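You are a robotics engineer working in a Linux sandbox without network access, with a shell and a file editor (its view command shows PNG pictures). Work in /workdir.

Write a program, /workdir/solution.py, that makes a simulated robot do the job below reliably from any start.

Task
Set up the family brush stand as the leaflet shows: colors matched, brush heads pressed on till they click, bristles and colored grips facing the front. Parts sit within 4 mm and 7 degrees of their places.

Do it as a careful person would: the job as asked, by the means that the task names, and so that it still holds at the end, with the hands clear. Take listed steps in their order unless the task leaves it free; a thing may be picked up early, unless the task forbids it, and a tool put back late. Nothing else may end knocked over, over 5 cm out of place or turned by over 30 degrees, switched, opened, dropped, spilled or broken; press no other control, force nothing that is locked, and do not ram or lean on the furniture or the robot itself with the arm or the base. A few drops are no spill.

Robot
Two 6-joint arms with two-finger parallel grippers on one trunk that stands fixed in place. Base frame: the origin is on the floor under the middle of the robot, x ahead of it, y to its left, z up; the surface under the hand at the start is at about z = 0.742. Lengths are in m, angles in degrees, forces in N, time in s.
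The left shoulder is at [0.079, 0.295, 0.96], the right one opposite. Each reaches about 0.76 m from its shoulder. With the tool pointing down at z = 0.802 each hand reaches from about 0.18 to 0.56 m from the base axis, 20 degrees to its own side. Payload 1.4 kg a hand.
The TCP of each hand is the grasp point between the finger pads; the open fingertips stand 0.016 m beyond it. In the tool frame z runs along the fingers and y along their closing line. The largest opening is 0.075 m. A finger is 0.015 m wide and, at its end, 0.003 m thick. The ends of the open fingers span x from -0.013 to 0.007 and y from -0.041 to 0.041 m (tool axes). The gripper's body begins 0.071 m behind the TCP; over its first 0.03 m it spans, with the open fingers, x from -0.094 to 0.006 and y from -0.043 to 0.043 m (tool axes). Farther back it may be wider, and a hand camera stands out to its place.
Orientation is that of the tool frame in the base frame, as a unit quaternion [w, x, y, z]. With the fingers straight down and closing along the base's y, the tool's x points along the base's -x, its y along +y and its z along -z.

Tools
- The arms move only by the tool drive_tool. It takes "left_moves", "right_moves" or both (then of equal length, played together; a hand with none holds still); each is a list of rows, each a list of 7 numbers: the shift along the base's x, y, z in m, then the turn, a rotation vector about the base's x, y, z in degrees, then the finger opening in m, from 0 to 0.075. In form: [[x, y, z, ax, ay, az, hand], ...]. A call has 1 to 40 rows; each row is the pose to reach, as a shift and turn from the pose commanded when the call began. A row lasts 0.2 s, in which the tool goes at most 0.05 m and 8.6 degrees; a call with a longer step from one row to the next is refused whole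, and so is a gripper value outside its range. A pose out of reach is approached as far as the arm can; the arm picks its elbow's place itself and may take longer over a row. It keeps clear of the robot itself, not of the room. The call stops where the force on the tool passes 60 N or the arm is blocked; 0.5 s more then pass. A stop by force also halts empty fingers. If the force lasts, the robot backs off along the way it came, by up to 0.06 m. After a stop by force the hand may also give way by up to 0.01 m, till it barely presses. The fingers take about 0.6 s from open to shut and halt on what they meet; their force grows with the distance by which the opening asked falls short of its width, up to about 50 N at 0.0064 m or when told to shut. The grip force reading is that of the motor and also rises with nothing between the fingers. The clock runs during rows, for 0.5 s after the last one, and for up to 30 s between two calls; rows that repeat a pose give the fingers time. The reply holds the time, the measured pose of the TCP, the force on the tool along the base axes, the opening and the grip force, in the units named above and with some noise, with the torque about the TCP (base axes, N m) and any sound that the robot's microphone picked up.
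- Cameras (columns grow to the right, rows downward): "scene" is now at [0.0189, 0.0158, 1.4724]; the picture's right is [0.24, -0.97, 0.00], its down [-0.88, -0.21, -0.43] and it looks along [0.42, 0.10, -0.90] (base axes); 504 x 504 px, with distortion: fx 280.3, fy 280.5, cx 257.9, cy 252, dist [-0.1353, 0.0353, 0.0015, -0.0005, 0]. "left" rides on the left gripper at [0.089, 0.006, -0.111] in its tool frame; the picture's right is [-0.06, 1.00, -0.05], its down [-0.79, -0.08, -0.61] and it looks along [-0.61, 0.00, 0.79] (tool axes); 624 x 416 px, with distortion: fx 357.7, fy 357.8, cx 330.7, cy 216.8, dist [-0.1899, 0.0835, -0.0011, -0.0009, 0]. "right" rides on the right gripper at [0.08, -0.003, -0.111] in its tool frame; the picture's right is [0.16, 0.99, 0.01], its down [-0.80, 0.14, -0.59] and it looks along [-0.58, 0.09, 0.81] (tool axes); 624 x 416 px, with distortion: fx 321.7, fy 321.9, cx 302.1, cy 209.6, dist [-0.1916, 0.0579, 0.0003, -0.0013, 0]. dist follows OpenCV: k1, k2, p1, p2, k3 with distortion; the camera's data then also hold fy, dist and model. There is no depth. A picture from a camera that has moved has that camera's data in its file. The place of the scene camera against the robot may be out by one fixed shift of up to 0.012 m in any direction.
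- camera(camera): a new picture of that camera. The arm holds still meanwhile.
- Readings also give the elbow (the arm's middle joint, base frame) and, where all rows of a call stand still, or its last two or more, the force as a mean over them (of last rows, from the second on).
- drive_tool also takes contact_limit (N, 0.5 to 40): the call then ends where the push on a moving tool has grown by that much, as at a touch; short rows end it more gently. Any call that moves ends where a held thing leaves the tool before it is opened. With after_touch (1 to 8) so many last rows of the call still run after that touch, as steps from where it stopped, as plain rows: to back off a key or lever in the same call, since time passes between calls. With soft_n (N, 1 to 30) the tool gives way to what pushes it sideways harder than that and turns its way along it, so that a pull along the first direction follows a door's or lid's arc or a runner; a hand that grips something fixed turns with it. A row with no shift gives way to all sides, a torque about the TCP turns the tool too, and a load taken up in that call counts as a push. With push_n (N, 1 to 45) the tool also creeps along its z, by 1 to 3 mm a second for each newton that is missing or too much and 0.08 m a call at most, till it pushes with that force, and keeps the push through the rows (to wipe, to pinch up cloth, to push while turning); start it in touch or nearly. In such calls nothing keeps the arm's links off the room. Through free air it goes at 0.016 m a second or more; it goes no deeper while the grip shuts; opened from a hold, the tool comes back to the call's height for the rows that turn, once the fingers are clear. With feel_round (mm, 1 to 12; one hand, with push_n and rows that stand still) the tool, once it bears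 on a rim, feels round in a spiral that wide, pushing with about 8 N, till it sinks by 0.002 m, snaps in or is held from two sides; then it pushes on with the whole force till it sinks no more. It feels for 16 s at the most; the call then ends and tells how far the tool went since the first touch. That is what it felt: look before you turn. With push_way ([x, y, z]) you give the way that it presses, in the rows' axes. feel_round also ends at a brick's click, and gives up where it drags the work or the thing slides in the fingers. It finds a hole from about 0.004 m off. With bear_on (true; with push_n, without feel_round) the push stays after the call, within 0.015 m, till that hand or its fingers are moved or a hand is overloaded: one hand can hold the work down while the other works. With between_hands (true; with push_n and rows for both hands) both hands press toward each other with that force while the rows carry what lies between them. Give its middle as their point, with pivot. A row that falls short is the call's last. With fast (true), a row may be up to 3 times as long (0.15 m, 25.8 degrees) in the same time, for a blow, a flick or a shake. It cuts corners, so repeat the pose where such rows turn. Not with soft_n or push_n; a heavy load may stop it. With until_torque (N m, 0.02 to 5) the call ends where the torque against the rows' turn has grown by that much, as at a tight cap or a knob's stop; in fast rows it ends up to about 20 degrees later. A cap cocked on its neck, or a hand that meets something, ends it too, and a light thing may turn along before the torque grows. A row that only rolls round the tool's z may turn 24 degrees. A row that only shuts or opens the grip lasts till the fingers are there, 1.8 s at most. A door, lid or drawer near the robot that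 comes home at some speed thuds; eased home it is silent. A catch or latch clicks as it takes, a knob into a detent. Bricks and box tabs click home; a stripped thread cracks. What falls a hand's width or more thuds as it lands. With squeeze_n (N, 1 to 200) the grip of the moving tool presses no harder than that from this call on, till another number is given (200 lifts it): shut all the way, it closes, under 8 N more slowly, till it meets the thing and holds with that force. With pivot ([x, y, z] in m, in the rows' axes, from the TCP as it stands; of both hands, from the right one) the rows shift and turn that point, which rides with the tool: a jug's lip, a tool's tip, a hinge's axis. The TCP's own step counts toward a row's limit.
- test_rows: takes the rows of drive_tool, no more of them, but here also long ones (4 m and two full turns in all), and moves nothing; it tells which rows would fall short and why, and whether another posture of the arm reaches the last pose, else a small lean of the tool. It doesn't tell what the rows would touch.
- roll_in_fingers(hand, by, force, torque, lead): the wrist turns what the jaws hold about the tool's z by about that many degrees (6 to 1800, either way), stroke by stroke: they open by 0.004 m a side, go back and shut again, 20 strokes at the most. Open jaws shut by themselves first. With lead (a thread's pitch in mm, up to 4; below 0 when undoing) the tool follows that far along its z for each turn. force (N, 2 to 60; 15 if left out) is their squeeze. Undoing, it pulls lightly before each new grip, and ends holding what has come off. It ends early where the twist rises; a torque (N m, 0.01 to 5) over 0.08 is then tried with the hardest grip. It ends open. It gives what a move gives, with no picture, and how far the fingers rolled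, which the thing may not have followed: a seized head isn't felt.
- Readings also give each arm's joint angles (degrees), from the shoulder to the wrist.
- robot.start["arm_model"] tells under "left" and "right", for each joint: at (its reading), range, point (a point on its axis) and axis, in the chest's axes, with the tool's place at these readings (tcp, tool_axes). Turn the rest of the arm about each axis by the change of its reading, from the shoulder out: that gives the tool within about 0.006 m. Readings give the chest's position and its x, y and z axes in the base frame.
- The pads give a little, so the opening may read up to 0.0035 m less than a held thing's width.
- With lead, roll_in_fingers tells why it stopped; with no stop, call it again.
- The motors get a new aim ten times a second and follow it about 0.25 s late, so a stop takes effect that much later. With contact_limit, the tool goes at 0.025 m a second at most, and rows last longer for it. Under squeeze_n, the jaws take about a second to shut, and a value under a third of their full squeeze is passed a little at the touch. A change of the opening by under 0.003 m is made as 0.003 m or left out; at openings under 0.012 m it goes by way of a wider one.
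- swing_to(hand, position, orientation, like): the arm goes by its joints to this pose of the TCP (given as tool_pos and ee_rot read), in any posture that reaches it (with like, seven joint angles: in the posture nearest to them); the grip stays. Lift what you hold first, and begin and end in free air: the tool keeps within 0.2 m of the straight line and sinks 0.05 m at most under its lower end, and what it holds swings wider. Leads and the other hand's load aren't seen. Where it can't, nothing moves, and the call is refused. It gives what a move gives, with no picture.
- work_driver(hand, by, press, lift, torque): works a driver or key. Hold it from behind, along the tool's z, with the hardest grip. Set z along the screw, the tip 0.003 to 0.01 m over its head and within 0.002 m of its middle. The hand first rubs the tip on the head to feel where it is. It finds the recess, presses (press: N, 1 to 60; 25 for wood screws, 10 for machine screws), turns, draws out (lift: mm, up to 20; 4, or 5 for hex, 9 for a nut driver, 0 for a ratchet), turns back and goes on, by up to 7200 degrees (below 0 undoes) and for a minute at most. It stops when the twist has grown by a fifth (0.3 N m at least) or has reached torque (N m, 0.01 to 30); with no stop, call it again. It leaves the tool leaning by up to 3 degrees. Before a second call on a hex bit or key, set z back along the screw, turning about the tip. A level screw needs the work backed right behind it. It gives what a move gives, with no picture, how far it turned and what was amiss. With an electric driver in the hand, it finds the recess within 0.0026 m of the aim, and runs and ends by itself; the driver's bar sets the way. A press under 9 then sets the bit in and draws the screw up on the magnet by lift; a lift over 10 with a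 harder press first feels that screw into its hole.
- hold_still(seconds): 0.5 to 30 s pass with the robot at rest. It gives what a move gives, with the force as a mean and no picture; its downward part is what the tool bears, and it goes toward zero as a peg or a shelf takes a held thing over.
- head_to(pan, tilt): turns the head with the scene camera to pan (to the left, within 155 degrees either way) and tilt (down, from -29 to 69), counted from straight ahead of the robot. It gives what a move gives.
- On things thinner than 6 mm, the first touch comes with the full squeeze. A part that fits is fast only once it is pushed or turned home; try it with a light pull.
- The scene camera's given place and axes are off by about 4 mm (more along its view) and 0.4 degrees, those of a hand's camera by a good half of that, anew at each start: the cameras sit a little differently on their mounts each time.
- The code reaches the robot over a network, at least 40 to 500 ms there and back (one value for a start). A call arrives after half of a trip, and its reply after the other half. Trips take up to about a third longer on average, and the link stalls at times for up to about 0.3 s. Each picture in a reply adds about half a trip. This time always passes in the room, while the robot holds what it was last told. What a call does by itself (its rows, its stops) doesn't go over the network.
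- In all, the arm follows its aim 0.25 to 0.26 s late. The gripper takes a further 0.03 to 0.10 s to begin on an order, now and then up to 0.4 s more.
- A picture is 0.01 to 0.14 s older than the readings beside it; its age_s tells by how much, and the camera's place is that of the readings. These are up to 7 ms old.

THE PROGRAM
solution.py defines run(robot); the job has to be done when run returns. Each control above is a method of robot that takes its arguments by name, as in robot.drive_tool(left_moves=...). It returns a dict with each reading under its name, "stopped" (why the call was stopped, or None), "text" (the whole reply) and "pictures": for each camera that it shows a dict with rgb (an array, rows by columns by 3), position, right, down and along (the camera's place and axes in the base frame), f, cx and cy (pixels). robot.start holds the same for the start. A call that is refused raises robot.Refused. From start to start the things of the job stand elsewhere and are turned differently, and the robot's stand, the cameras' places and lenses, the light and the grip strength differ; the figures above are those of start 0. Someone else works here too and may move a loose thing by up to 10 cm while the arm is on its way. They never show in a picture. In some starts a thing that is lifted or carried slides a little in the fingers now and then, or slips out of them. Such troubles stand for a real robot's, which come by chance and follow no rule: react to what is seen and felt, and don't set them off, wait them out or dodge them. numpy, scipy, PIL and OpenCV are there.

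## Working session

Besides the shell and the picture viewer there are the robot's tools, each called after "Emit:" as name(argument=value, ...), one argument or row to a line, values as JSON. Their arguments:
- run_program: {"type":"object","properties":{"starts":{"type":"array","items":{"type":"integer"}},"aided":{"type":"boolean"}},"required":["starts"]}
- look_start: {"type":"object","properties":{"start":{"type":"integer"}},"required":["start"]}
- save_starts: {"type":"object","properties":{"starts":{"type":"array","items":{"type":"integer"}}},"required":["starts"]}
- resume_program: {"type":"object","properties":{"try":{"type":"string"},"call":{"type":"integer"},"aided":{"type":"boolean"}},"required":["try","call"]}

Start 0 reads:
time_s: 0.0
left_tool_pos: [0.3247, 0.2258, 0.965]
left_ee_rot: [0.002, 0.002, 1.0, 0.003]
left_force: [0.1, -1.1, -0.4]
left_ft_torque: [0.01, 0.0, 0.02]
left_finger_gap: 0.0751
left_finger_force: 0.0
left_joint angles: [13.8, 9.9, 0.0, 97.1, 72.8, 90.4, 13.5]
left_elbow: [0.124, 0.284, 1.22]
right_tool_pos: [0.2858, -0.4251, 0.9953]
right_ee_rot: [-0.009, 0.005, 1.0, -0.003]
right_force: [-0.3, 0.2, -0.2]
right_ft_torque: [0.01, -0.02, 0.0]
right_finger_gap: 0.0751
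right_finger_force: 0.1
right_joint angles: [-24.6, 6.3, 0.0, 94.7, 79.8, 90.8, -24.0]
right_elbow: [0.105, -0.32, 1.222]
chest position: [0.0002, 0.0, 0.96]
chest axes: [[1.0, 0.0004, 0.0], [-0.0004, 1.0, 0.0], [0.0, 0.0, 1.0]]
head pan, tilt: [13.7, 64.6]
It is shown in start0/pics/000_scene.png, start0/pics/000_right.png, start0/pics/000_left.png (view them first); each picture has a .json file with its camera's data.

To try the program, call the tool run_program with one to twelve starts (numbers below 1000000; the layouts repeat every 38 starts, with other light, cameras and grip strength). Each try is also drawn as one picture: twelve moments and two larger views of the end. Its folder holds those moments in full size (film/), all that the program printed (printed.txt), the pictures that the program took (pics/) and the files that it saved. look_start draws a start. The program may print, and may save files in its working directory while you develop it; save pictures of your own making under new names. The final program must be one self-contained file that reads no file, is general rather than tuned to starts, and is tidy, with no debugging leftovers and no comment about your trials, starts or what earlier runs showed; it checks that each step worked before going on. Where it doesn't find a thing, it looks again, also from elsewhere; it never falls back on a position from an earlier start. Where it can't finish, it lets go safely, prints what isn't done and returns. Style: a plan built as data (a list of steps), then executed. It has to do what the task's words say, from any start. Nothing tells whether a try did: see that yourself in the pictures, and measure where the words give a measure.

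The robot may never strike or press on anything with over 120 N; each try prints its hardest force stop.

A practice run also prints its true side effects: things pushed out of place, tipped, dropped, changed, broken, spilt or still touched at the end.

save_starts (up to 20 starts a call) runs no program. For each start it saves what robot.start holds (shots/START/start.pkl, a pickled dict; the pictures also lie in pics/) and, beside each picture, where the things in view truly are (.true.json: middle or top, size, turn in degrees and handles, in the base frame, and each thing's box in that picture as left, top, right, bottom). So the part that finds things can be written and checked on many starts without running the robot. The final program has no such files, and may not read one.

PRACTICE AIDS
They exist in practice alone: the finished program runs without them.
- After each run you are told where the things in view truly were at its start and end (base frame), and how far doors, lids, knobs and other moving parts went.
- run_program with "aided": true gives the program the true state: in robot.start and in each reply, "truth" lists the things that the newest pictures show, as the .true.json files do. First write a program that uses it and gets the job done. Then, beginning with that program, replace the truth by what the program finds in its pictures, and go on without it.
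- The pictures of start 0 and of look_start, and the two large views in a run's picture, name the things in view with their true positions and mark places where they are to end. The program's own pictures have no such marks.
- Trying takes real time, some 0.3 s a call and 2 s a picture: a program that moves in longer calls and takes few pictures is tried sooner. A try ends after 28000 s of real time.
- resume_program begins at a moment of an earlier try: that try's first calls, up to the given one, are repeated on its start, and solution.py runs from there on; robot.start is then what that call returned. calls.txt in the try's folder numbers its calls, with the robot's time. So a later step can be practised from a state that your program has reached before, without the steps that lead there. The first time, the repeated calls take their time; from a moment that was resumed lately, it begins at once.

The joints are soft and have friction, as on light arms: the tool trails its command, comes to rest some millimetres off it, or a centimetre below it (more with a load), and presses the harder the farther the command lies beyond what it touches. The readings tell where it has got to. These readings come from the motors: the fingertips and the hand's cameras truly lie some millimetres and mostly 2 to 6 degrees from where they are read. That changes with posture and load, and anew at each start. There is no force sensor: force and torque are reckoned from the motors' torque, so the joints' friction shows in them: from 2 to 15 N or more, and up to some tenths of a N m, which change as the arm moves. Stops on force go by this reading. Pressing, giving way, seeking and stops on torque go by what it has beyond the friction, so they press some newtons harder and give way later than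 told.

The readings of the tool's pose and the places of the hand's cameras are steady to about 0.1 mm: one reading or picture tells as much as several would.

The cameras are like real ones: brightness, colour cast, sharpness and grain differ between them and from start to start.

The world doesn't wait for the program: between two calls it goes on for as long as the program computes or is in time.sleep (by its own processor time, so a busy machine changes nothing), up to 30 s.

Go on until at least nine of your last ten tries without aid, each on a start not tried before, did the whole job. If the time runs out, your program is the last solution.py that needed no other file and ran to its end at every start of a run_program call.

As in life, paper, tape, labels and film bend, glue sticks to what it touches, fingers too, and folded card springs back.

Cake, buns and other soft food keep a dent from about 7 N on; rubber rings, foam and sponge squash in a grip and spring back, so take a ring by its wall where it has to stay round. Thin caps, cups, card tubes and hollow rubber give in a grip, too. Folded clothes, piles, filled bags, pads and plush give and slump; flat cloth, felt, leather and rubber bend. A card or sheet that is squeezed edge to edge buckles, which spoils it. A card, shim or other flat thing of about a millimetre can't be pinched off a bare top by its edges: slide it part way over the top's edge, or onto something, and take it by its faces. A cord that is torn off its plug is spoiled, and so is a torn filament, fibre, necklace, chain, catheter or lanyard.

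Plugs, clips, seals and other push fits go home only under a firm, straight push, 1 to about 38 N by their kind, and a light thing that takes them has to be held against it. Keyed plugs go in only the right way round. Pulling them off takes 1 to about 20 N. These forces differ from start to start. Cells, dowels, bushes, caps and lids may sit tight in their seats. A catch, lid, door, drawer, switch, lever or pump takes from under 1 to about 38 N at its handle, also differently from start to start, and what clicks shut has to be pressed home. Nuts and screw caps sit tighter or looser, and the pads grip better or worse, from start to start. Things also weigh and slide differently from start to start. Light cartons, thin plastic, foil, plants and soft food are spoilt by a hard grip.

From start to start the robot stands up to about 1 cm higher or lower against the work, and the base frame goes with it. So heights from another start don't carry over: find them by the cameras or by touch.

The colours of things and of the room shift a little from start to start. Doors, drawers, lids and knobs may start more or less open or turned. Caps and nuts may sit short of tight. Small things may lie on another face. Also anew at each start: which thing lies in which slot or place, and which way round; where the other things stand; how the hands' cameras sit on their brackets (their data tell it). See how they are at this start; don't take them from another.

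```bash
cd /workdir; ls -laR . | head -50; cat start0/pics/*.json; nproc; free -g; python3 -c "import cv2, scipy, numpy; print(cv2.__version__, scipy.__version__, numpy.__version__)"
```

```text
.:
total 16
drwxr-xr-x  4 agent agent 4096 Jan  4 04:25 .
drwxr-xr-x 22 root  root  4096 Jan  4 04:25 ..
drwxr-xr-x  2 agent agent 4096 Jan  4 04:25 pics
drwxr-xr-x  3 agent agent 4096 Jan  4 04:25 start0

./pics:
total 8
drwxr-xr-x 2 agent agent 4096 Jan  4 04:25 .
drwxr-xr-x 4 agent agent 4096 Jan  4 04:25 ..

./start0:
total 12
drwxr-xr-x 3 agent agent 4096 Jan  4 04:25 .
drwxr-xr-x 4 agent agent 4096 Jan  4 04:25 ..
drwxr-xr-x 2 agent agent 4096 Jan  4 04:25 pics

./start0/pics:
total 1140
drwxr-xr-x 2 agent agent   4096 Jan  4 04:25 .
drwxr-xr-x 3 agent agent   4096 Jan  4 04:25 ..
-rw-r--r-- 1 agent agent    276 Jan  1  1970 000_left.json
-rw-r--r-- 1 agent agent 380171 Jan  1  1970 000_left.png
-rw-r--r-- 1 agent agent    279 Jan  1  1970 000_right.json
-rw-r--r-- 1 agent agent 373384 Jan  1  1970 000_right.png
-rw-r--r-- 1 agent agent    277 Jan  1  1970 000_scene.json
-rw-r--r-- 1 agent agent 387003 Jan  1  1970 000_scene.png
{"position": [0.2352, 0.2293, 1.076], "right": [0.0612, 0.9966, 0.0559], "down": [0.7896, -0.0826, 0.608], "along": [0.6105, 0.0069, -0.7919], "f": 357.7, "cx": 330.7, "cy": 216.8, "fy": 357.8, "dist": [-0.1899, 0.0835, -0.0011, -0.0009, 0], "model": "radial", "age_s": 0.037}{"position": [0.2077, -0.4264, 1.1069], "right": [-0.1519, 0.9884, -0.0103], "down": [0.8106, 0.1304, 0.5709], "along": [0.5656, 0.0784, -0.8209], "f": 321.7, "cx": 302.1, "cy": 209.6, "fy": 321.9, "dist": [-0.1916, 0.0579, 0.0003, -0.0013, 0], "model": "radial", "age_s": 0.036}{"position": [0.0189, 0.0158, 1.4724], "right": [0.2372, -0.9715, 0.0], "down": [-0.8778, -0.2143, -0.4284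], "along": [0.4161, 0.1016, -0.9036], "f": 280.3, "cx": 257.9, "cy": 252.0, "fy": 280.5, "dist": [-0.1353, 0.0353, 0.0015, -0.0005, 0], "model": "radial", "age_s": 0.037}2
               total        used        free      shared  buff/cache   available
Mem:               3           0           3           0           0           3
Swap:              0           0           0
4.12.0 1.16.1 2.3.5
```

View /workdir/start0/pics/000_scene.png

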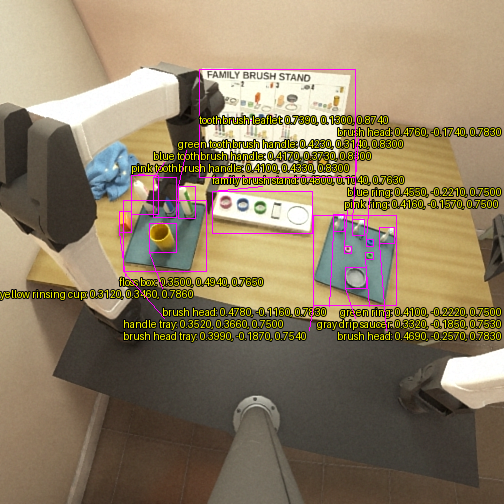

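View /workdir/start0/pics/000_left.png

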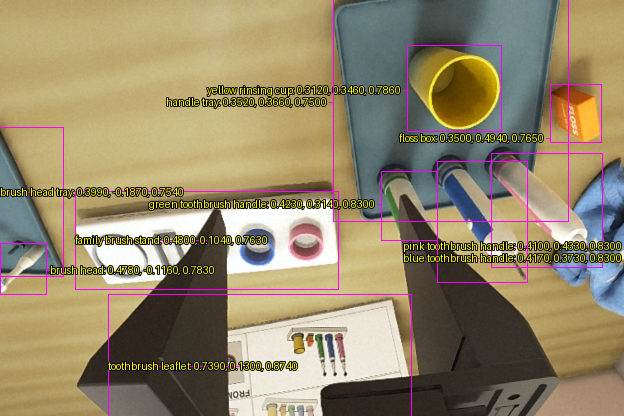

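View /workdir/start0/pics/000_right.png

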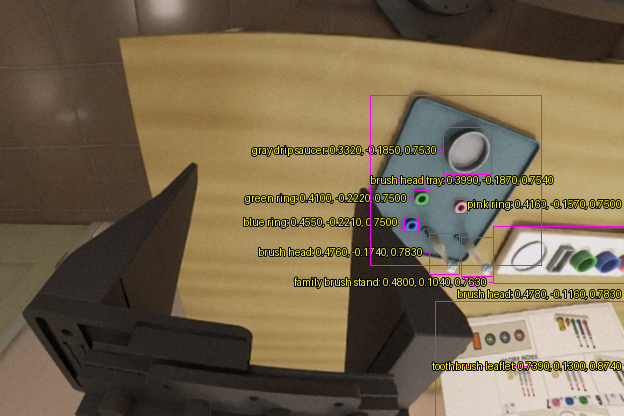

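Emit:
save_starts(
  starts=[0,1,2,3,4,5,6,7,8,9,10,11,12,13,14,15,16,17,18,19],
)

```text
shots/0: start.pkl, pics/000_scene.true.json, pics/000_right.true.json, pics/000_left.true.json
shots/1: start.pkl, pics/000_scene.true.json, pics/000_right.true.json, pics/000_left.true.json
shots/2: start.pkl, pics/000_scene.true.json, pics/000_right.true.json, pics/000_left.true.json
shots/3: start.pkl, pics/000_scene.true.json, pics/000_right.true.json, pics/000_left.true.json
shots/4: start.pkl, pics/000_scene.true.json, pics/000_right.true.json, pics/000_left.true.json
shots/5: start.pkl, pics/000_scene.true.json, pics/000_right.true.json, pics/000_left.true.json
shots/6: start.pkl, pics/000_scene.true.json, pics/000_right.true.json, pics/000_left.true.json
shots/7: start.pkl, pics/000_scene.true.json, pics/000_right.true.json, pics/000_left.true.json
shots/8: start.pkl, pics/000_scene.true.json, pics/000_right.true.json, pics/000_left.true.json
shots/9: start.pkl, pics/000_scene.true.json, pics/000_right.true.json, pics/000_left.true.json
shots/10: start.pkl, pics/000_scene.true.json, pics/000_right.true.json, pics/000_left.true.json
shots/11: start.pkl, pics/000_scene.true.json, pics/000_right.true.json, pics/000_left.true.json
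shots/12: start.pkl, pics/000_scene.true.json, pics/000_right.true.json, pics/000_left.true.json
shots/13: start.pkl, pics/000_scene.true.json, pics/000_right.true.json, pics/000_left.true.json
shots/14: start.pkl, pics/000_scene.true.json, pics/000_right.true.json, pics/000_left.true.json
shots/15: start.pkl, pics/000_scene.true.json, pics/000_right.true.json, pics/000_left.true.json
shots/16: start.pkl, pics/000_scene.true.json, pics/000_right.true.json, pics/000_left.true.json
shots/17: start.pkl, pics/000_scene.true.json, pics/000_right.true.json, pics/000_left.true.json
shots/18: start.pkl, pics/000_scene.true.json, pics/000_right.true.json, pics/000_left.true.json
shots/19: start.pkl, pics/000_scene.true.json, pics/000_right.true.json, pics/000_left.true.json
```

Emit:
look_start(
  start=1,
)

```text
time_s: 0.0
left_tool_pos: [0.3306, 0.2153, 0.9577]
left_ee_rot: [0.001, 0.001, 1.0, -0.005]
left_force: [-0.4, 0.1, -0.3]
left_ft_torque: [-0.06, 0.01, 0.02]
left_finger_gap: 0.075
left_finger_force: 0.1
left_joint angles: [14.9, 11.7, 0.0, 96.7, 71.3, 89.5, 14.7]
left_elbow: [0.131, 0.281, 1.219]
right_tool_pos: [0.2881, -0.4172, 0.9546]
right_ee_rot: [-0.01, 0.005, 1.0, -0.003]
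right_force: [-0.4, -0.3, 0.7]
right_ft_torque: [-0.01, 0.01, 0.02]
right_finger_gap: 0.075
right_finger_force: 0.2
right_joint angles: [-23.0, 6.5, 0.0, 103.7, 70.8, 90.8, -22.3]
right_elbow: [0.1059, -0.319, 1.2221]
chest position: [0.0001, -0.0001, 0.9601]
chest axes: [[1.0, 0.0002, 0.0], [-0.0002, 1.0, 0.0], [0.0, 0.0, 1.0]]
head pan, tilt: [8.6, 48.6]
pictures: runs/002_start1/pics/000_scene.png, runs/002_start1/pics/000_right.png, runs/002_start1/pics/000_left.png
```

```bash
cd /workdir; ls shots/0 shots/0/pics; cat shots/0/pics/000_scene.true.json; echo; python3 -c "
import pickle
d=pickle.load(open('shots/0/start.pkl','rb'))
for k,v in d.items():
    if k=='pictures':
        for c,p in v.items(): print(c,{a:(b if a!='rgb' else b.shape) for a,b in p.items()})
    else: print(k,repr(v))
"
```

```text
shots/0:
pics
start.pkl

shots/0/pics:
000_left.json
000_left.png
000_left.true.json
000_right.json
000_right.png
000_right.true.json
000_scene.json
000_scene.png
000_scene.true.json
{"time_s": 0.0, "things": [{"name": "family brush stand", "centre": [0.48, 0.104, 0.763], "size": [0.29, 0.09, 0.042], "yaw": -88.0, "tilt": 0, "foot_top_z": [0.742, 0.784], "box": [212, 191, 312, 233]}, {"name": "pink toothbrush handle", "centre": [0.41, 0.433, 0.83], "size": [0.028, 0.028, 0.168], "yaw": 68.0, "tilt": 0, "foot_top_z": [0.746, 0.914], "box": [131, 175, 158, 214]}, {"name": "pink ring", "centre": [0.416, -0.157, 0.75], "size": [0.018, 0.018, 0.008], "yaw": 30.0, "tilt": 0, "foot_top_z": [0.746, 0.754], "box": [344, 246, 351, 253]}, {"name": "blue toothbrush handle", "centre": [0.417, 0.373, 0.83], "size": [0.028, 0.028, 0.168], "yaw": 4.0, "tilt": 0, "foot_top_z": [0.746, 0.914], "box": [153, 177, 176, 217]}, {"name": "blue ring", "centre": [0.455, -0.221, 0.75], "size":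 [0.018, 0.018, 0.008], "yaw": 125.0, "tilt": 0, "foot_top_z": [0.746, 0.754], "box": [366, 239, 373, 246]}, {"name": "green toothbrush handle", "centre": [0.423, 0.314, 0.83], "size": [0.028, 0.028, 0.168], "yaw": 24.0, "tilt": 0, "foot_top_z": [0.746, 0.914], "box": [178, 186, 195, 218]}, {"name": "green ring", "centre": [0.41, -0.222, 0.75], "size": [0.018, 0.018, 0.008], "yaw": -144.0, "tilt": 0, "foot_top_z": [0.746, 0.754], "box": [365, 252, 373, 259]}, {"name": "floss box", "centre": [0.35, 0.494, 0.765], "size": [0.018, 0.044, 0.046], "yaw": -61.0, "tilt": 0, "foot_top_z": [0.742, 0.788], "box": [119, 211, 131, 232]}, {"name": "gray drip saucer", "centre": [0.332, -0.185, 0.753], "size": [0.056, 0.056, 0.015], "yaw": -151.0, "tilt": 0, "foot_top_z": [0.746, 0.761], "box": [345, 267, 366, 288]}, {"name": "yellow rinsing cup", "centre": [0.312, 0.346, 0.786], "size": [0.055, 0.054, 0.08], "yaw": 98.0, "tilt": 0, "foot_top_z": [0.746, 0.826], "box": [149, 223, 176, 252]}, {"name": "brush head", "centre": [0.478, -0.116, 0.783], "size": [0.014, 0.017, 0.074], "yaw": -92.0, "tilt": 0, "foot_top_z": [0.746, 0.819], "box": [333, 214, 344, 231]}, {"name": "brush head", "centre": [0.476, -0.174, 0.783], "size": [0.014, 0.017, 0.074], "yaw": -89.0, "tilt": 0, "foot_top_z": [0.746, 0.819], "box": [352, 219, 364, 235]}, {"name": "brush head", "centre": [0.469, -0.257, 0.783], "size": [0.014, 0.017, 0.074], "yaw": -103.0, "tilt": 0, "foot_top_z": [0.746, 0.819], "box": [379, 227, 394, 243]}, {"name": "handle tray", "centre": [0.352, 0.366, 0.75], "size": [0.2, 0.22, 0.016], "yaw": -84.0, "tilt": 0, "foot_top_z": [0.742, 0.758], "box": [123, 200, 206, 271]}, {"name": "brush head tray", "centre": [0.399, -0.187, 0.754], "size": [0.2, 0.22, 0.024], "yaw": -98.0, "tilt": 0, "foot_top_z":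 [0.742, 0.766], "box": [313, 215, 396, 305]}, {"name": "toothbrush leaflet", "centre": [0.739, 0.13, 0.874], "size": [0.42, 0.193, 0.265], "yaw": -80.0, "tilt": 0, "foot_top_z": [0.742, 1.007], "box": [199, 69, 355, 177]}]}
stopped None
text 'time_s: 0.0\nleft_tool_pos: [0.3247, 0.2258, 0.965]\nleft_ee_rot: [0.002, 0.002, 1.0, 0.003]\nleft_force: [0.1, -1.1, -0.4]\nleft_ft_torque: [0.01, 0.0, 0.02]\nleft_finger_gap: 0.0751\nleft_finger_force: 0.0\nleft_joint angles: [13.8, 9.9, 0.0, 97.1, 72.8, 90.4, 13.5]\nleft_elbow: [0.124, 0.284, 1.22]\nright_tool_pos: [0.2858, -0.4251, 0.9953]\nright_ee_rot: [-0.009, 0.005, 1.0, -0.003]\nright_force: [-0.3, 0.2, -0.2]\nright_ft_torque: [0.01, -0.02, 0.0]\nright_finger_gap: 0.0751\nright_finger_force: 0.1\nright_joint angles: [-24.6, 6.3, 0.0, 94.7, 79.8, 90.8, -24.0]\nright_elbow: [0.105, -0.32, 1.222]\nchest position: [0.0002, 0.0, 0.96]\nchest axes: [[1.0, 0.0004, 0.0], [-0.0004, 1.0, 0.0], [0.0, 0.0, 1.0]]\nhead pan, tilt: [13.7, 64.6]'
time_s 0.0
left_tool_pos [0.3247, 0.2258, 0.965]
left_ee_rot [0.002, 0.002, 1.0, 0.003]
left_force [0.1, -1.1, -0.4]
left_ft_torque [0.01, 0.0, 0.02]
left_finger_gap 0.0751
left_finger_force 0.0
left_joint angles [13.8, 9.9, 0.0, 97.1, 72.8, 90.4, 13.5]
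left_elbow [0.124, 0.284, 1.22]
right_tool_pos [0.2858, -0.4251, 0.9953]
right_ee_rot [-0.009, 0.005, 1.0, -0.003]
right_force [-0.3, 0.2, -0.2]
right_ft_torque [0.01, -0.02, 0.0]
right_finger_gap 0.0751
right_finger_force 0.1
right_joint angles [-24.6, 6.3, 0.0, 94.7, 79.8, 90.8, -24.0]
right_elbow [0.105, -0.32, 1.222]
chest position [0.0002, 0.0, 0.96]
chest axes [[1.0, 0.0004, 0.0], [-0.0004, 1.0, 0.0], [0.0, 0.0, 1.0]]
head pan, tilt [13.7, 64.6]
scene {'position': array([0.0189, 0.0158, 1.4724]), 'right': array([ 0.2372, -0.9715,  0.    ]), 'down': array([-0.8778, -0.2143, -0.4284]), 'along': array([ 0.4161,  0.1016, -0.9036]), 'f': 280.3, 'cx': 257.9, 'cy': 252.0, 'fy': 280.5, 'dist': array([-0.1353,  0.0353,  0.0015, -0.0005,  0.    ]), 'model': 'radial', 'age_s': 0.037, 'rgb': (504, 504, 3)}
right {'position': array([ 0.2077, -0.4264,  1.1069]), 'right': array([-0.1519,  0.9884, -0.0103]), 'down': array([0.8106, 0.1304, 0.5709]), 'along': array([ 0.5656,  0.0784, -0.8209]), 'f': 321.7, 'cx': 302.1, 'cy': 209.6, 'fy': 321.9, 'dist': array([-0.1916,  0.0579,  0.0003, -0.0013,  0.    ]), 'model': 'radial', 'age_s': 0.036, 'rgb': (416, 624, 3)}
left {'position': array([0.2352, 0.2293, 1.076 ]), 'right': array([0.0612, 0.9966, 0.0559]), 'down': array([ 0.7896, -0.0826,  0.608 ]), 'along': array([ 0.6105,  0.0069, -0.7919]), 'f': 357.7, 'cx': 330.7, 'cy': 216.8, 'fy': 357.8, 'dist': array([-0.1899,  0.0835, -0.0011, -0.0009,  0.    ]), 'model': 'radial', 'age_s': 0.037, 'rgb': (416, 624, 3)}
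arm_model {'left': {'at': [13.79, 9.94, 0.0, 97.13, 72.82, 90.43, 13.54], 'range': [[-148.0, 173.0], [-88.0, 118.0], [0.0, 0.0], [2.0, 175.0], [-88.0, 88.0], [2.0, 178.0], [-118.0, 118.0]], 'point': [[0.06, 0.3, -0.0409], [0.0794, 0.2952, 0.0], [0.0794, 0.2952, 0.0], [0.1237, 0.2843, 0.26], [0.3682, 0.2243, 0.2455], [0.4067, 0.2149, 0.1716], [0.3685, 0.2245, 0.1362]], 'axis': [[0.0, 0.0, -1.0], [0.2384, 0.9712, 0.0], [0.0, 0.0, 0.0], [0.2384, 0.9712, 0.0], [0.2384, 0.9712, 0.0], [0.9712, -0.2384, 0.0019], [-0.0036, -0.0068, 1.0]], 'slides': [False, False, False, False, False, False, False], 'tcp': [0.325, 0.2256, 0.005], 'tool_axes': [[-1.0, 0.0044, -0.0036], [0.0044, 1.0, 0.0068], [0.0036, 0.0068, -1.0]]}, 'right': {'at': [-24.55, 6.26, 0.0, 94.7, 79.84, 90.75, -23.97], 'range': [[-148.0, 173.0], [-88.0, 118.0], [0.0, 0.0], [2.0, 175.0], [-88.0, 88.0], [2.0, 178.0], [-118.0, 118.0]], 'point': [[0.06, -0.3, -0.0409], [0.0782, -0.3083, 0.0], [0.0782, -0.3083, 0.0], [0.1044, -0.3203, 0.2624], [0.3336, -0.4249, 0.2747], [0.3685, -0.4409, 0.2002], [0.332, -0.4247, 0.1654]], 'axis': [[0.0, 0.0, 1.0], [0.4155, 0.9096, 0.0], [0.0, 0.0, 0.0], [0.4155, 0.9096, 0.0], [0.4155, 0.9096, 0.0], [-0.9095, 0.4155, 0.0141], [-0.0183, -0.0061, -0.9998]], 'slides': [False, False, False, False, False, False, False], 'tcp': [0.2856, -0.4251, 0.0353], 'tool_axes': [[-0.9998, 0.0101, 0.0182], [0.01, 0.9999, -0.0063], [-0.0183, -0.0061, -0.9998]]}}
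```

View /workdir/runs/002_start1/pics/000_scene.png

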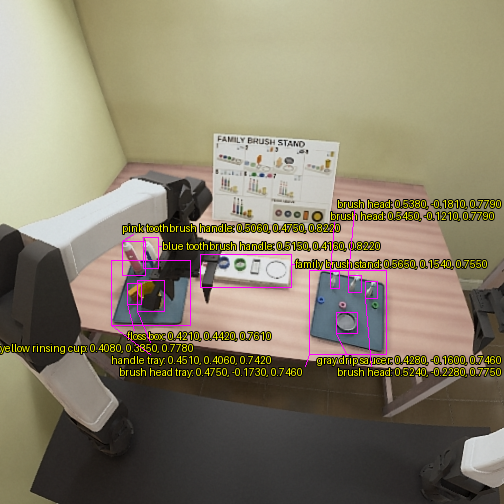

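```bash
cd /workdir; mkdir -p tmp; python3 -c "
import cv2, numpy as np, pickle
ims=[cv2.cvtColor(pickle.load(open(f'shots/{i}/start.pkl','rb'))['pictures']['scene']['rgb'],cv2.COLOR_RGB2BGR) for i in range(20)]
for k in range(2):
    m=np.vstack([np.hstack(ims[k*9+r*3:k*9+r*3+3]) for r in range(3)])
    cv2.imwrite(f'tmp/mont{k}.png',m)
"
python3 -c "
import json,pickle
for i in range(20):
    T={}
    for c in ['scene','left','right']:
        for t in json.load(open(f'shots/{i}/pics/000_{c}.true.json'))['things']:
            T[(t['name'],tuple(t['centre']))]=t
    d=pickle.load(open(f'shots/{i}/start.pkl','rb'))
    print('START',i,d['head pan, tilt'],d['left_tool_pos'],d['right_tool_pos'])
    for k in sorted(T):
        t=T[k]; print('   ',t['name'],t['centre'],t['size'],t['yaw'],t['tilt'],t['foot_top_z'], {a:b for a,b in t.items() if a not in ('name','centre','size','yaw','tilt','foot_top_z','box')} or '')
" | head -150
```

```text
START 0 [13.7, 64.6] [0.3247, 0.2258, 0.965] [0.2858, -0.4251, 0.9953]
    blue ring [0.455, -0.221, 0.75] [0.018, 0.018, 0.008] 125.0 0 [0.746, 0.754] 
    blue toothbrush handle [0.417, 0.373, 0.83] [0.028, 0.028, 0.168] 4.0 0 [0.746, 0.914] 
    brush head [0.469, -0.257, 0.783] [0.014, 0.017, 0.074] -103.0 0 [0.746, 0.819] 
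    brush head [0.476, -0.174, 0.783] [0.014, 0.017, 0.074] -89.0 0 [0.746, 0.819] 
    brush head [0.478, -0.116, 0.783] [0.014, 0.017, 0.074] -92.0 0 [0.746, 0.819] 
    brush head tray [0.399, -0.187, 0.754] [0.2, 0.22, 0.024] -98.0 0 [0.742, 0.766] 
    family brush stand [0.48, 0.104, 0.763] [0.29, 0.09, 0.042] -88.0 0 [0.742, 0.784] 
    floss box [0.35, 0.494, 0.765] [0.018, 0.044, 0.046] -61.0 0 [0.742, 0.788] 
    gray drip saucer [0.332, -0.185, 0.753] [0.056, 0.056, 0.015] -151.0 0 [0.746, 0.761] 
    green ring [0.41, -0.222, 0.75] [0.018, 0.018, 0.008] -144.0 0 [0.746, 0.754] 
    green toothbrush handle [0.423, 0.314, 0.83] [0.028, 0.028, 0.168] 24.0 0 [0.746, 0.914] 
    handle tray [0.352, 0.366, 0.75] [0.2, 0.22, 0.016] -84.0 0 [0.742, 0.758] 
    pink ring [0.416, -0.157, 0.75] [0.018, 0.018, 0.008] 30.0 0 [0.746, 0.754] 
    pink toothbrush handle [0.41, 0.433, 0.83] [0.028, 0.028, 0.168] 68.0 0 [0.746, 0.914] 
    toothbrush leaflet [0.739, 0.13, 0.874] [0.42, 0.193, 0.265] -80.0 0 [0.742, 1.007] 
    yellow rinsing cup [0.312, 0.346, 0.786] [0.055, 0.054, 0.08] 98.0 0 [0.746, 0.826] 
START 1 [8.6, 48.6] [0.3306, 0.2153, 0.9577] [0.2881, -0.4172, 0.9546]
    blue ring [0.489, -0.09, 0.742] [0.018, 0.018, 0.008] -52.0 0 [0.738, 0.746] 
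    blue toothbrush handle [0.515, 0.416, 0.822] [0.028, 0.028, 0.168] -123.0 0 [0.738, 0.906] 
    brush head [0.524, -0.228, 0.775] [0.014, 0.017, 0.074] -109.0 0 [0.738, 0.812] 
    brush head [0.538, -0.181, 0.779] [0.014, 0.017, 0.074] -64.0 0 [0.742, 0.816] 
    brush head [0.545, -0.121, 0.779] [0.014, 0.017, 0.074] -97.0 0 [0.742, 0.816] 
    brush head tray [0.475, -0.173, 0.746] [0.2, 0.22, 0.024] -97.0 0 [0.734, 0.758] 
    family brush stand [0.565, 0.154, 0.755] [0.29, 0.09, 0.042] -89.0 0 [0.734, 0.776] 
    floss box [0.421, 0.442, 0.761] [0.018, 0.044, 0.046] -123.0 0 [0.738, 0.784] 
    gray drip saucer [0.428, -0.16, 0.746] [0.056, 0.056, 0.015] 7.0 0 [0.738, 0.753] 
    green ring [0.493, -0.248, 0.742] [0.018, 0.018, 0.008] -63.0 0 [0.738, 0.746] 
    green toothbrush handle [0.525, 0.357, 0.822] [0.028, 0.028, 0.168] -24.0 0 [0.738, 0.906] 
    handle tray [0.451, 0.406, 0.742] [0.2, 0.22, 0.016] -81.0 0 [0.734, 0.75] 
    pink ring [0.481, -0.152, 0.742] [0.018, 0.018, 0.008] -152.0 0 [0.738, 0.746] 
    pink toothbrush handle [0.506, 0.475, 0.822] [0.028, 0.028, 0.168] -59.0 0 [0.738, 0.906] 
    yellow rinsing cup [0.408, 0.385, 0.778] [0.055, 0.054, 0.08] 22.0 0 [0.738, 0.818] 
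START 2 [4.9, 67.6] [0.2363, 0.4976, 0.9612] [0.3177, -0.0977, 0.9654]
    blue ring [0.375, -0.129, 0.748] [0.018, 0.018, 0.008] -12.0 0 [0.744, 0.752] 
    blue toothbrush handle [0.518, 0.399, 0.828] [0.028, 0.028, 0.168] -121.0 0 [0.744, 0.912] 
    brush head [0.384, -0.275, 0.78] [0.014, 0.017, 0.074] -117.0 0 [0.744, 0.817] 
    brush head [0.424, -0.217, 0.784] [0.014, 0.017, 0.074] -152.0 0 [0.748, 0.821] 
    brush head [0.433, -0.158, 0.784] [0.014, 0.017, 0.074] -154.0 0 [0.748, 0.821] 
    brush head tray [0.36, -0.208, 0.752] [0.2, 0.22, 0.024] -99.0 0 [0.74, 0.764] 
    family brush stand [0.498, 0.17, 0.761] [0.29, 0.09, 0.042] -8.0 0 [0.74, 0.782] 
    floss box [0.431, 0.407, 0.767] [0.018, 0.044, 0.046] -98.0 0 [0.744, 0.79] 
    gray drip saucer [0.296, -0.227, 0.751] [0.056, 0.056, 0.015] 167.0 0 [0.744, 0.759] 
    green ring [0.402, -0.343, 0.744] [0.018, 0.018, 0.008] 107.0 0 [0.74, 0.748] 
    green toothbrush handle [0.507, 0.34, 0.828] [0.028, 0.028, 0.168] 75.0 0 [0.744, 0.912] 
    handle tray [0.443, 0.352, 0.748] [0.2, 0.22, 0.016] -100.0 0 [0.74, 0.756] 
    pink ring [0.346, -0.332, 0.744] [0.018, 0.018, 0.008] 26.0 0 [0.74, 0.748] 
    pink toothbrush handle [0.497, 0.281, 0.828] [0.028, 0.028, 0.168] 111.0 0 [0.744, 0.912] 
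    yellow rinsing cup [0.386, 0.322, 0.784] [0.055, 0.054, 0.08] 47.0 0 [0.744, 0.824] 
START 3 [-6.1, 56.8] [0.2711, 0.035, 0.9578] [0.3438, -0.1931, 0.9558]
    blue ring [0.454, -0.282, 0.739] [0.018, 0.018, 0.008] -74.0 0 [0.735, 0.743] 
    blue toothbrush handle [0.544, 0.21, 0.819] [0.028, 0.028, 0.168] -4.0 0 [0.735, 0.903] 
    brush head [0.496, -0.325, 0.772] [0.014, 0.017, 0.074] -80.0 0 [0.735, 0.809] 
    brush head [0.517, -0.392, 0.772] [0.014, 0.017, 0.074] -93.0 0 [0.735, 0.809] 
    brush head [0.533, -0.264, 0.772] [0.014, 0.017, 0.074] -96.0 0 [0.735, 0.809] 
    brush head tray [0.447, -0.334, 0.743] [0.2, 0.22, 0.024] -98.0 0 [0.731, 0.755] 
    family brush stand [0.538, -0.041, 0.752] [0.29, 0.09, 0.042] 13.0 0 [0.731, 0.773] 
    floss box [0.427, 0.259, 0.758] [0.018, 0.044, 0.046] 87.0 0 [0.735, 0.781] 
    gray drip saucer [0.363, -0.366, 0.742] [0.056, 0.056, 0.015] -54.0 0 [0.735, 0.75] 
    green ring [0.363, -0.445, 0.735] [0.018, 0.018, 0.008] 25.0 0 [0.731, 0.739] 
    green toothbrush handle [0.536, 0.151, 0.819] [0.028, 0.028, 0.168] -12.0 0 [0.735, 0.903] 
    handle tray [0.48, 0.219, 0.739] [0.2, 0.22, 0.016] -98.0 0 [0.731, 0.747] 
    pink ring [0.463, -0.34, 0.739] [0.018, 0.018, 0.008] 26.0 0 [0.735, 0.743] 
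    pink toothbrush handle [0.552, 0.27, 0.819] [0.028, 0.028, 0.168] 0.0 0 [0.735, 0.903] 
    yellow rinsing cup [0.452, 0.162, 0.775] [0.055, 0.054, 0.08] -145.0 0 [0.735, 0.815] 
START 4 [6.1, 55.2] [0.3652, 0.2064, 0.9628] [0.276, -0.4397, 0.9884]
    blue ring [0.511, -0.171, 0.745] [0.018, 0.018, 0.008] 54.0 0 [0.741, 0.749] 
    blue toothbrush handle [0.529, 0.408, 0.825] [0.028, 0.028, 0.168] 11.0 0 [0.741, 0.909] 
    brush head [0.534, -0.149, 0.778] [0.014, 0.017, 0.074] -65.0 0 [0.741, 0.815] 
    brush head [0.558, -0.236, 0.778] [0.014, 0.017, 0.074] -87.0 0 [0.741, 0.815] 
    brush head [0.576, -0.277, 0.782] [0.014, 0.017, 0.074] -81.0 0 [0.745, 0.819] 
    brush head tray [0.504, -0.228, 0.749] [0.2, 0.22, 0.024] -81.0 0 [0.737, 0.761] 
    family brush stand [0.559, 0.076, 0.758] [0.29, 0.09, 0.042] 160.0 0 [0.737, 0.779] 
    floss box [0.549, 0.481, 0.76] [0.018, 0.044, 0.046] -72.0 0 [0.737, 0.783] 
    gray drip saucer [0.444, -0.237, 0.749] [0.056, 0.056, 0.015] -136.0 0 [0.741, 0.756] 
    green ring [0.469, -0.29, 0.745] [0.018, 0.018, 0.008] 88.0 0 [0.741, 0.749] 
    green toothbrush handle [0.521, 0.348, 0.825] [0.028, 0.028, 0.168] -19.0 0 [0.741, 0.909] 
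    handle tray [0.457, 0.356, 0.745] [0.2, 0.22, 0.016] -97.0 0 [0.737, 0.753] 
    pink ring [0.423, -0.296, 0.745] [0.018, 0.018, 0.008] 20.0 0 [0.741, 0.749] 
    pink toothbrush handle [0.513, 0.289, 0.825] [0.028, 0.028, 0.168] 33.0 0 [0.741, 0.909] 
    yellow rinsing cup [0.399, 0.324, 0.781] [0.055, 0.054, 0.08] 9.0 0 [0.741, 0.821] 
START 5 [15.7, 60.6] [0.2954, 0.1537, 0.9669] [0.2602, -0.0764, 0.9992]
    blue ring [0.383, -0.133, 0.75] [0.018, 0.018, 0.008] 139.0 0 [0.746, 0.754] 
    blue toothbrush handle [0.36, 0.329, 0.83] [0.028, 0.028, 0.168] -179.0 0 [0.746, 0.914] 
    brush head [0.425, -0.211, 0.783] [0.014, 0.017, 0.074] -68.0 0 [0.746, 0.82] 
    brush head [0.432, -0.124, 0.787] [0.014, 0.017, 0.074] -87.0 0 [0.75, 0.824] 
    brush head [0.44, -0.257, 0.783] [0.014, 0.017, 0.074] -89.0 0 [0.746, 0.82] 
    brush head tray [0.372, -0.186, 0.754] [0.2, 0.22, 0.024] -87.0 0 [0.742, 0.766] 
    family brush stand [0.409, 0.081, 0.763] [0.29, 0.09, 0.042] 128.0 0 [0.742, 0.784] 
    floss box [0.223, 0.492, 0.765] [0.018, 0.044, 0.046] 17.0 0 [0.742, 0.788] 
    gray drip saucer [0.321, -0.172, 0.754] [0.056, 0.056, 0.015] -99.0 0 [0.746, 0.761] 
    green ring [0.362, -0.202, 0.75] [0.018, 0.018, 0.008] -52.0 0 [0.746, 0.754] 
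    green toothbrush handle [0.344, 0.387, 0.83] [0.028, 0.028, 0.168] 79.0 0 [0.746, 0.914] 
    handle tray [0.281, 0.37, 0.75] [0.2, 0.22, 0.016] -75.0 0 [0.742, 0.758] 
    pink ring [0.47, -0.307, 0.746] [0.018, 0.018, 0.008] -94.0 0 [0.742, 0.75] 
    pink toothbrush handle [0.328, 0.445, 0.83] [0.028, 0.028, 0.168] -156.0 0 [0.746, 0.914] 
    toothbrush leaflet [0.696, 0.148, 0.875] [0.42, 0.193, 0.265] -67.0 0 [0.742, 1.008] 
    yellow rinsing cup [0.236, 0.34, 0.787] [0.055, 0.054, 0.08] 173.0 0 [0.746, 0.827] 
START 6 [13.6, 61.4] [0.3184, 0.2362, 1.0256] [0.2662, -0.049, 0.9655]
    blue ring [0.381, -0.191, 0.748] [0.018, 0.018, 0.008] 71.0 0 [0.744, 0.752] 
    blue toothbrush handle [0.398, 0.475, 0.828] [0.028, 0.028, 0.168] 107.0 0 [0.744, 0.912] 
    brush head [0.423, -0.233, 0.781] [0.014, 0.017, 0.074] -98.0 0 [0.744, 0.818] 
    brush head [0.423, -0.189, 0.785] [0.014, 0.017, 0.074] -97.0 0 [0.748, 0.822] 
    brush head [0.431, -0.107, 0.781] [0.014, 0.017, 0.074] -75.0 0 [0.744, 0.818] 
    brush head tray [0.36, -0.181, 0.752] [0.2, 0.22, 0.024] -97.0 0 [0.74, 0.764] 
    family brush stand [0.438, 0.124, 0.761] [0.29, 0.09, 0.042] -63.0 0 [0.74, 0.782] 
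    floss box [0.257, 0.423, 0.767] [0.018, 0.044, 0.046] 91.0 0 [0.744, 0.79] 
    gray drip saucer [0.324, -0.148, 0.752] [0.056, 0.056, 0.015] -31.0 0 [0.744, 0.759] 
    green ring [0.338, -0.248, 0.748] [0.018, 0.018, 0.008] 91.0 0 [0.744, 0.752] 
    green toothbrush handle [0.415, 0.356, 0.828] [0.028, 0.028, 0.168] 30.0 0 [0.744, 0.912] 
    handle tray [0.342, 0.406, 0.748] [0.2, 0.22, 0.016] -82.0 0 [0.74, 0.756] 
    pink ring [0.364, -0.11, 0.748] [0.018, 0.018, 0.008] -67.0 0 [0.744, 0.752] 
    pink toothbrush handle [0.406, 0.415, 0.828] [0.028, 0.028, 0.168] -91.0 0 [0.744, 0.912] 
    yellow rinsing cup [0.293, 0.352, 0.784] [0.055, 0.054, 0.08] -4.0 0 [0.744, 0.824] 
START 7 [6.2, 62.2] [0.3519, 0.1773, 0.9557] [0.3165, -0.0988, 0.956]
    blue ring [0.36, -0.157, 0.738] [0.018, 0.018, 0.008] -4.0 0 [0.734, 0.742] 
    blue toothbrush handle [0.42, 0.334, 0.818] [0.028, 0.028, 0.168] 86.0 0 [0.734, 0.902] 
    brush head [0.396, -0.272, 0.775] [0.014, 0.017, 0.074] -96.0 0 [0.738, 0.812] 
    brush head [0.402, -0.212, 0.775] [0.014, 0.017, 0.074] -96.0 0 [0.738, 0.812] 
    brush head [0.409, -0.153, 0.775] [0.014, 0.017, 0.074] -96.0 0 [0.738, 0.812] 
    brush head tray [0.339, -0.206, 0.742] [0.2, 0.22, 0.024] -96.0 0 [0.73, 0.754] 
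    family brush stand [0.451, 0.06, 0.751] [0.29, 0.09, 0.042] 174.0 0 [0.73, 0.772] 
    floss box [0.475, 0.475, 0.753] [0.018, 0.044, 0.046] -174.0 0 [0.73, 0.776] 
    gray drip saucer [0.312, -0.212, 0.742] [0.056, 0.056, 0.015] 96.0 0 [0.734, 0.749] 
    green ring [0.353, -0.337, 0.734] [0.018, 0.018, 0.008] -16.0 0 [0.73, 0.738] 
    green toothbrush handle [0.409, 0.275, 0.818] [0.028, 0.028, 0.168] 165.0 0 [0.734, 0.902] 
    handle tray [0.356, 0.346, 0.738] [0.2, 0.22, 0.016] -101.0 0 [0.73, 0.746] 
    pink ring [0.249, -0.324, 0.734] [0.018, 0.018, 0.008] -98.0 0 [0.73, 0.738] 
    pink toothbrush handle [0.432, 0.393, 0.818] [0.028, 0.028, 0.168] -47.0 0 [0.734, 0.902] 
    toothbrush leaflet [0.732, 0.014, 0.863] [0.42, 0.193, 0.265] -96.0 0 [0.73, 0.996] 
    yellow rinsing cup [0.288, 0.317, 0.775] [0.055, 0.054, 0.08] -37.0 0 [0.734, 0.815] 
START 8 [7.2, 65.3] [0.3544, 0.2649, 0.9697] [0.2877, -0.4222, 0.9677]
    blue ring [0.446, -0.218, 0.753] [0.018, 0.018, 0.008] 14.0 0 [0.749, 0.757] 
    blue toothbrush handle [0.526, 0.308, 0.833] [0.028, 0.028, 0.168] -37.0 0 [0.749, 0.917] 
    brush head [0.52, -0.101, 0.79] [0.014, 0.017, 0.074] -86.0 0 [0.753, 0.827] 
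    brush head [0.525, -0.16, 0.79] [0.014, 0.017, 0.074] -134.0 0 [0.753, 0.827] 
    brush head [0.528, -0.221, 0.79] [0.014, 0.017, 0.074] -86.0 0 [0.753, 0.827] 
    brush head tray [0.461, -0.165, 0.757] [0.2, 0.22, 0.024] -86.0 0 [0.745, 0.769] 
    family brush stand [0.526, 0.127, 0.766] [0.29, 0.09, 0.042] -23.0 0 [0.745, 0.787] 
    floss box [0.382, 0.384, 0.772] [0.018, 0.044, 0.046] 12.0 0 [0.749, 0.795] 
    gray drip saucer [0.391, -0.18, 0.757] [0.056, 0.056, 0.015] -103.0 0 [0.749, 0.764] 
    green ring [0.476, -0.092, 0.753] [0.018, 0.018, 0.008] -37.0 0 [0.749, 0.757] 
    green toothbrush handle [0.527, 0.428, 0.833] [0.028, 0.028, 0.168] 163.0 0 [0.749, 0.917] 
    handle tray [0.462, 0.369, 0.753] [0.2, 0.22, 0.016] -91.0 0 [0.745, 0.761] 
    pink ring [0.439, -0.304, 0.749] [0.018, 0.018, 0.008] 3.0 0 [0.745, 0.753] 
    pink toothbrush handle [0.527, 0.368, 0.833] [0.028, 0.028, 0.168] 63.0 0 [0.749, 0.917] 
    yellow rinsing cup [0.409, 0.311, 0.789] [0.055, 0.054, 0.08] 84.0 0 [0.749, 0.829] 
START 9 [4.0, 55.1] [0.2545, 0.4764, 0.9986] [0.2713, -0.4497, 1.0235]
    blue ring [0.431, -0.169, 0.757] [0.018, 0.018, 0.008] 94.0 0 [0.753, 0.761] 
    blue toothbrush handle [0.505, 0.319, 0.837] [0.028, 0.028, 0.168] 41.0 0 [0.753, 0.921] Traceback (most recent call last):
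  File "<string>", line 11, in <module>
    t=T[k]; print('   ',t['name'],t['centre'],t['size'],t['yaw'],t['tilt'],t['foot_top_z'], {a:b for a,b in t.items() if a not in ('name','centre','size','yaw','tilt','foot_top_z','box')} or '')
                                              ~^^^^^^^^
KeyError: 'size'
```

View /workdir/tmp/mont0.png

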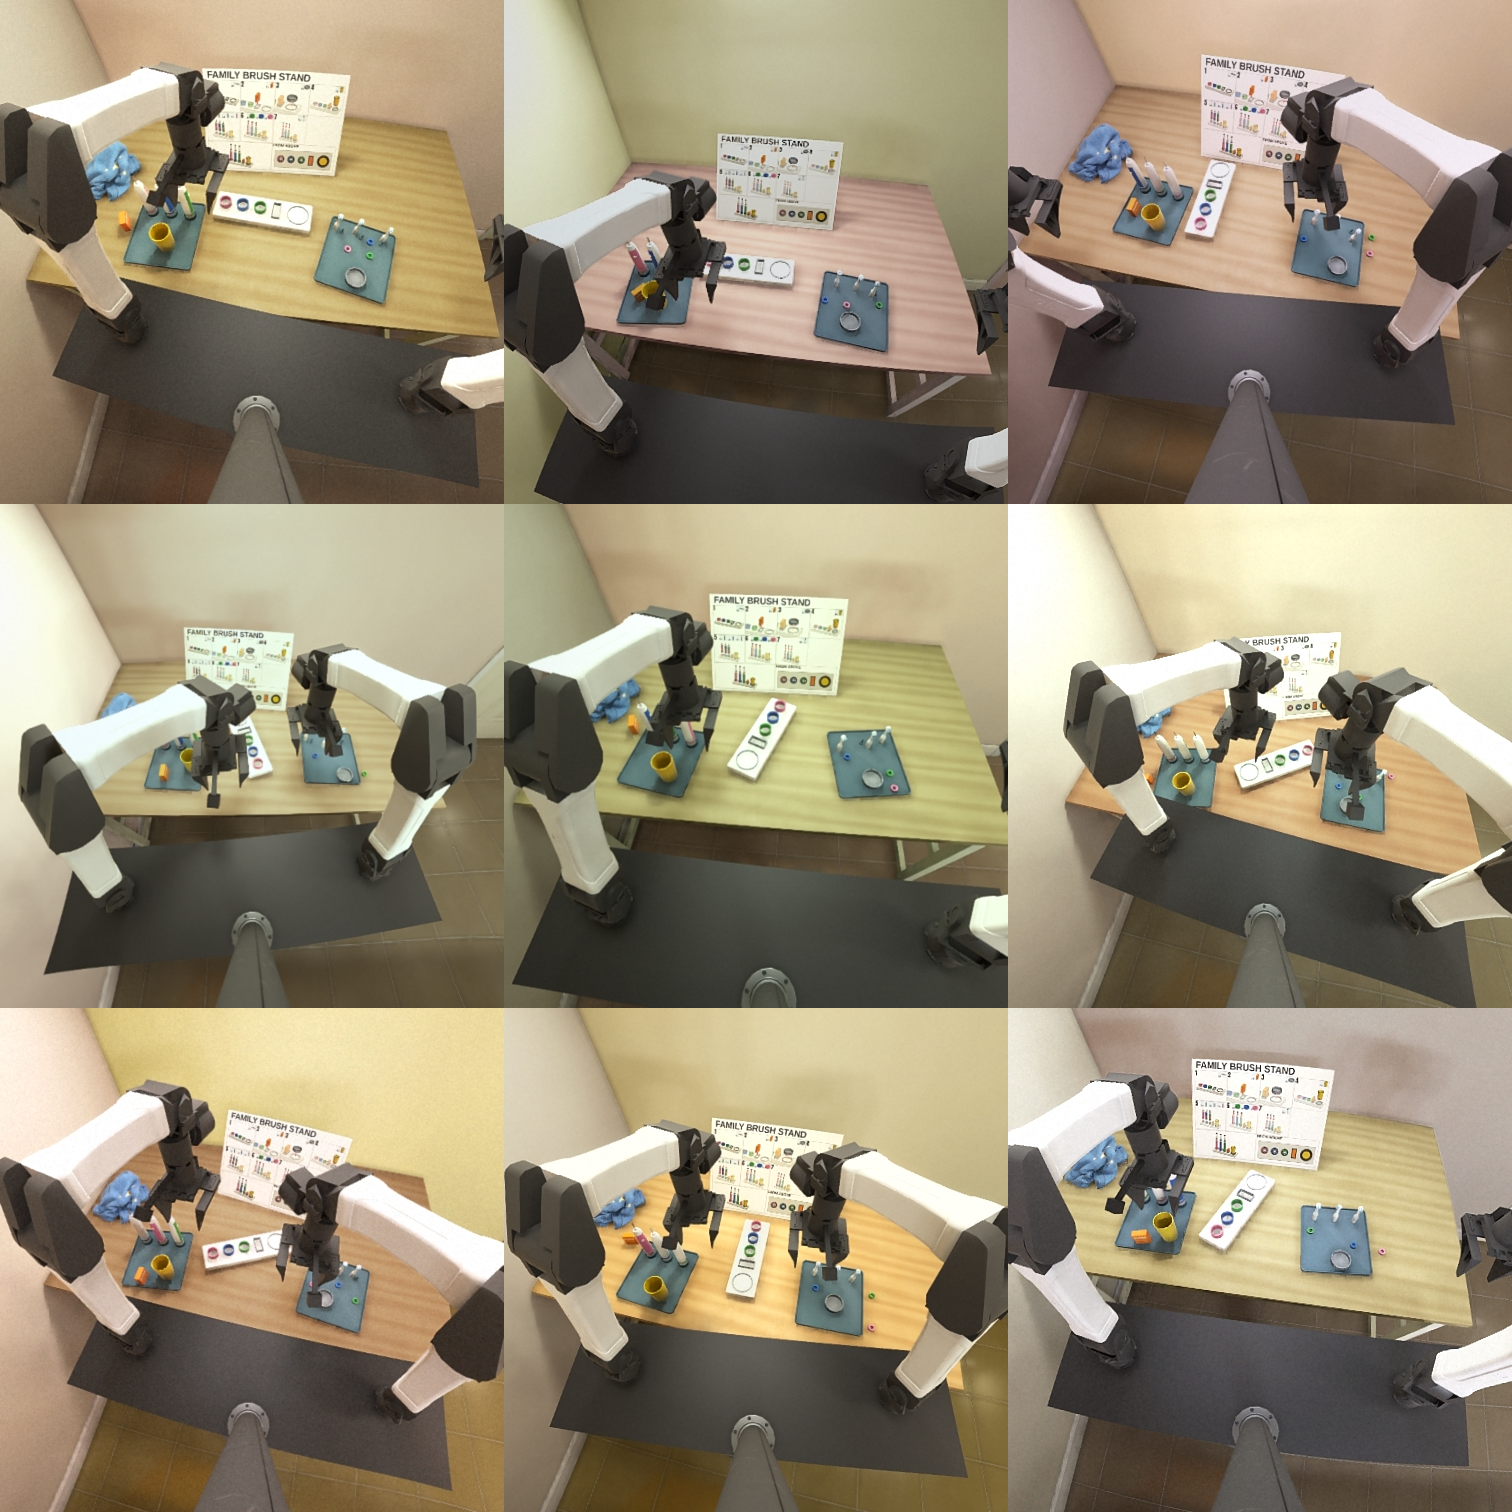

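Emit:
save_starts(
  starts=[20,21,22,23,24,25,26,27,28,29,30,31,32,33,34,35,36,37],
)

```text
shots/20: start.pkl, pics/000_scene.true.json, pics/000_right.true.json, pics/000_left.true.json
shots/21: start.pkl, pics/000_scene.true.json, pics/000_right.true.json, pics/000_left.true.json
shots/22: start.pkl, pics/000_scene.true.json, pics/000_right.true.json, pics/000_left.true.json
shots/23: start.pkl, pics/000_scene.true.json, pics/000_right.true.json, pics/000_left.true.json
shots/24: start.pkl, pics/000_scene.true.json, pics/000_right.true.json, pics/000_left.true.json
shots/25: start.pkl, pics/000_scene.true.json, pics/000_right.true.json, pics/000_left.true.json
shots/26: start.pkl, pics/000_scene.true.json, pics/000_right.true.json, pics/000_left.true.json
shots/27: start.pkl, pics/000_scene.true.json, pics/000_right.true.json, pics/000_left.true.json
shots/28: start.pkl, pics/000_scene.true.json, pics/000_right.true.json, pics/000_left.true.json
shots/29: start.pkl, pics/000_scene.true.json, pics/000_right.true.json, pics/000_left.true.json
shots/30: start.pkl, pics/000_scene.true.json, pics/000_right.true.json, pics/000_left.true.json
shots/31: start.pkl, pics/000_scene.true.json, pics/000_right.true.json, pics/000_left.true.json
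shots/32: start.pkl, pics/000_scene.true.json, pics/000_right.true.json, pics/000_left.true.json
shots/33: start.pkl, pics/000_scene.true.json, pics/000_right.true.json, pics/000_left.true.json
shots/34: start.pkl, pics/000_scene.true.json, pics/000_right.true.json, pics/000_left.true.json
shots/35: start.pkl, pics/000_scene.true.json, pics/000_right.true.json, pics/000_left.true.json
shots/36: start.pkl, pics/000_scene.true.json, pics/000_right.true.json, pics/000_left.true.json
shots/37: start.pkl, pics/000_scene.true.json, pics/000_right.true.json, pics/000_left.true.json
```

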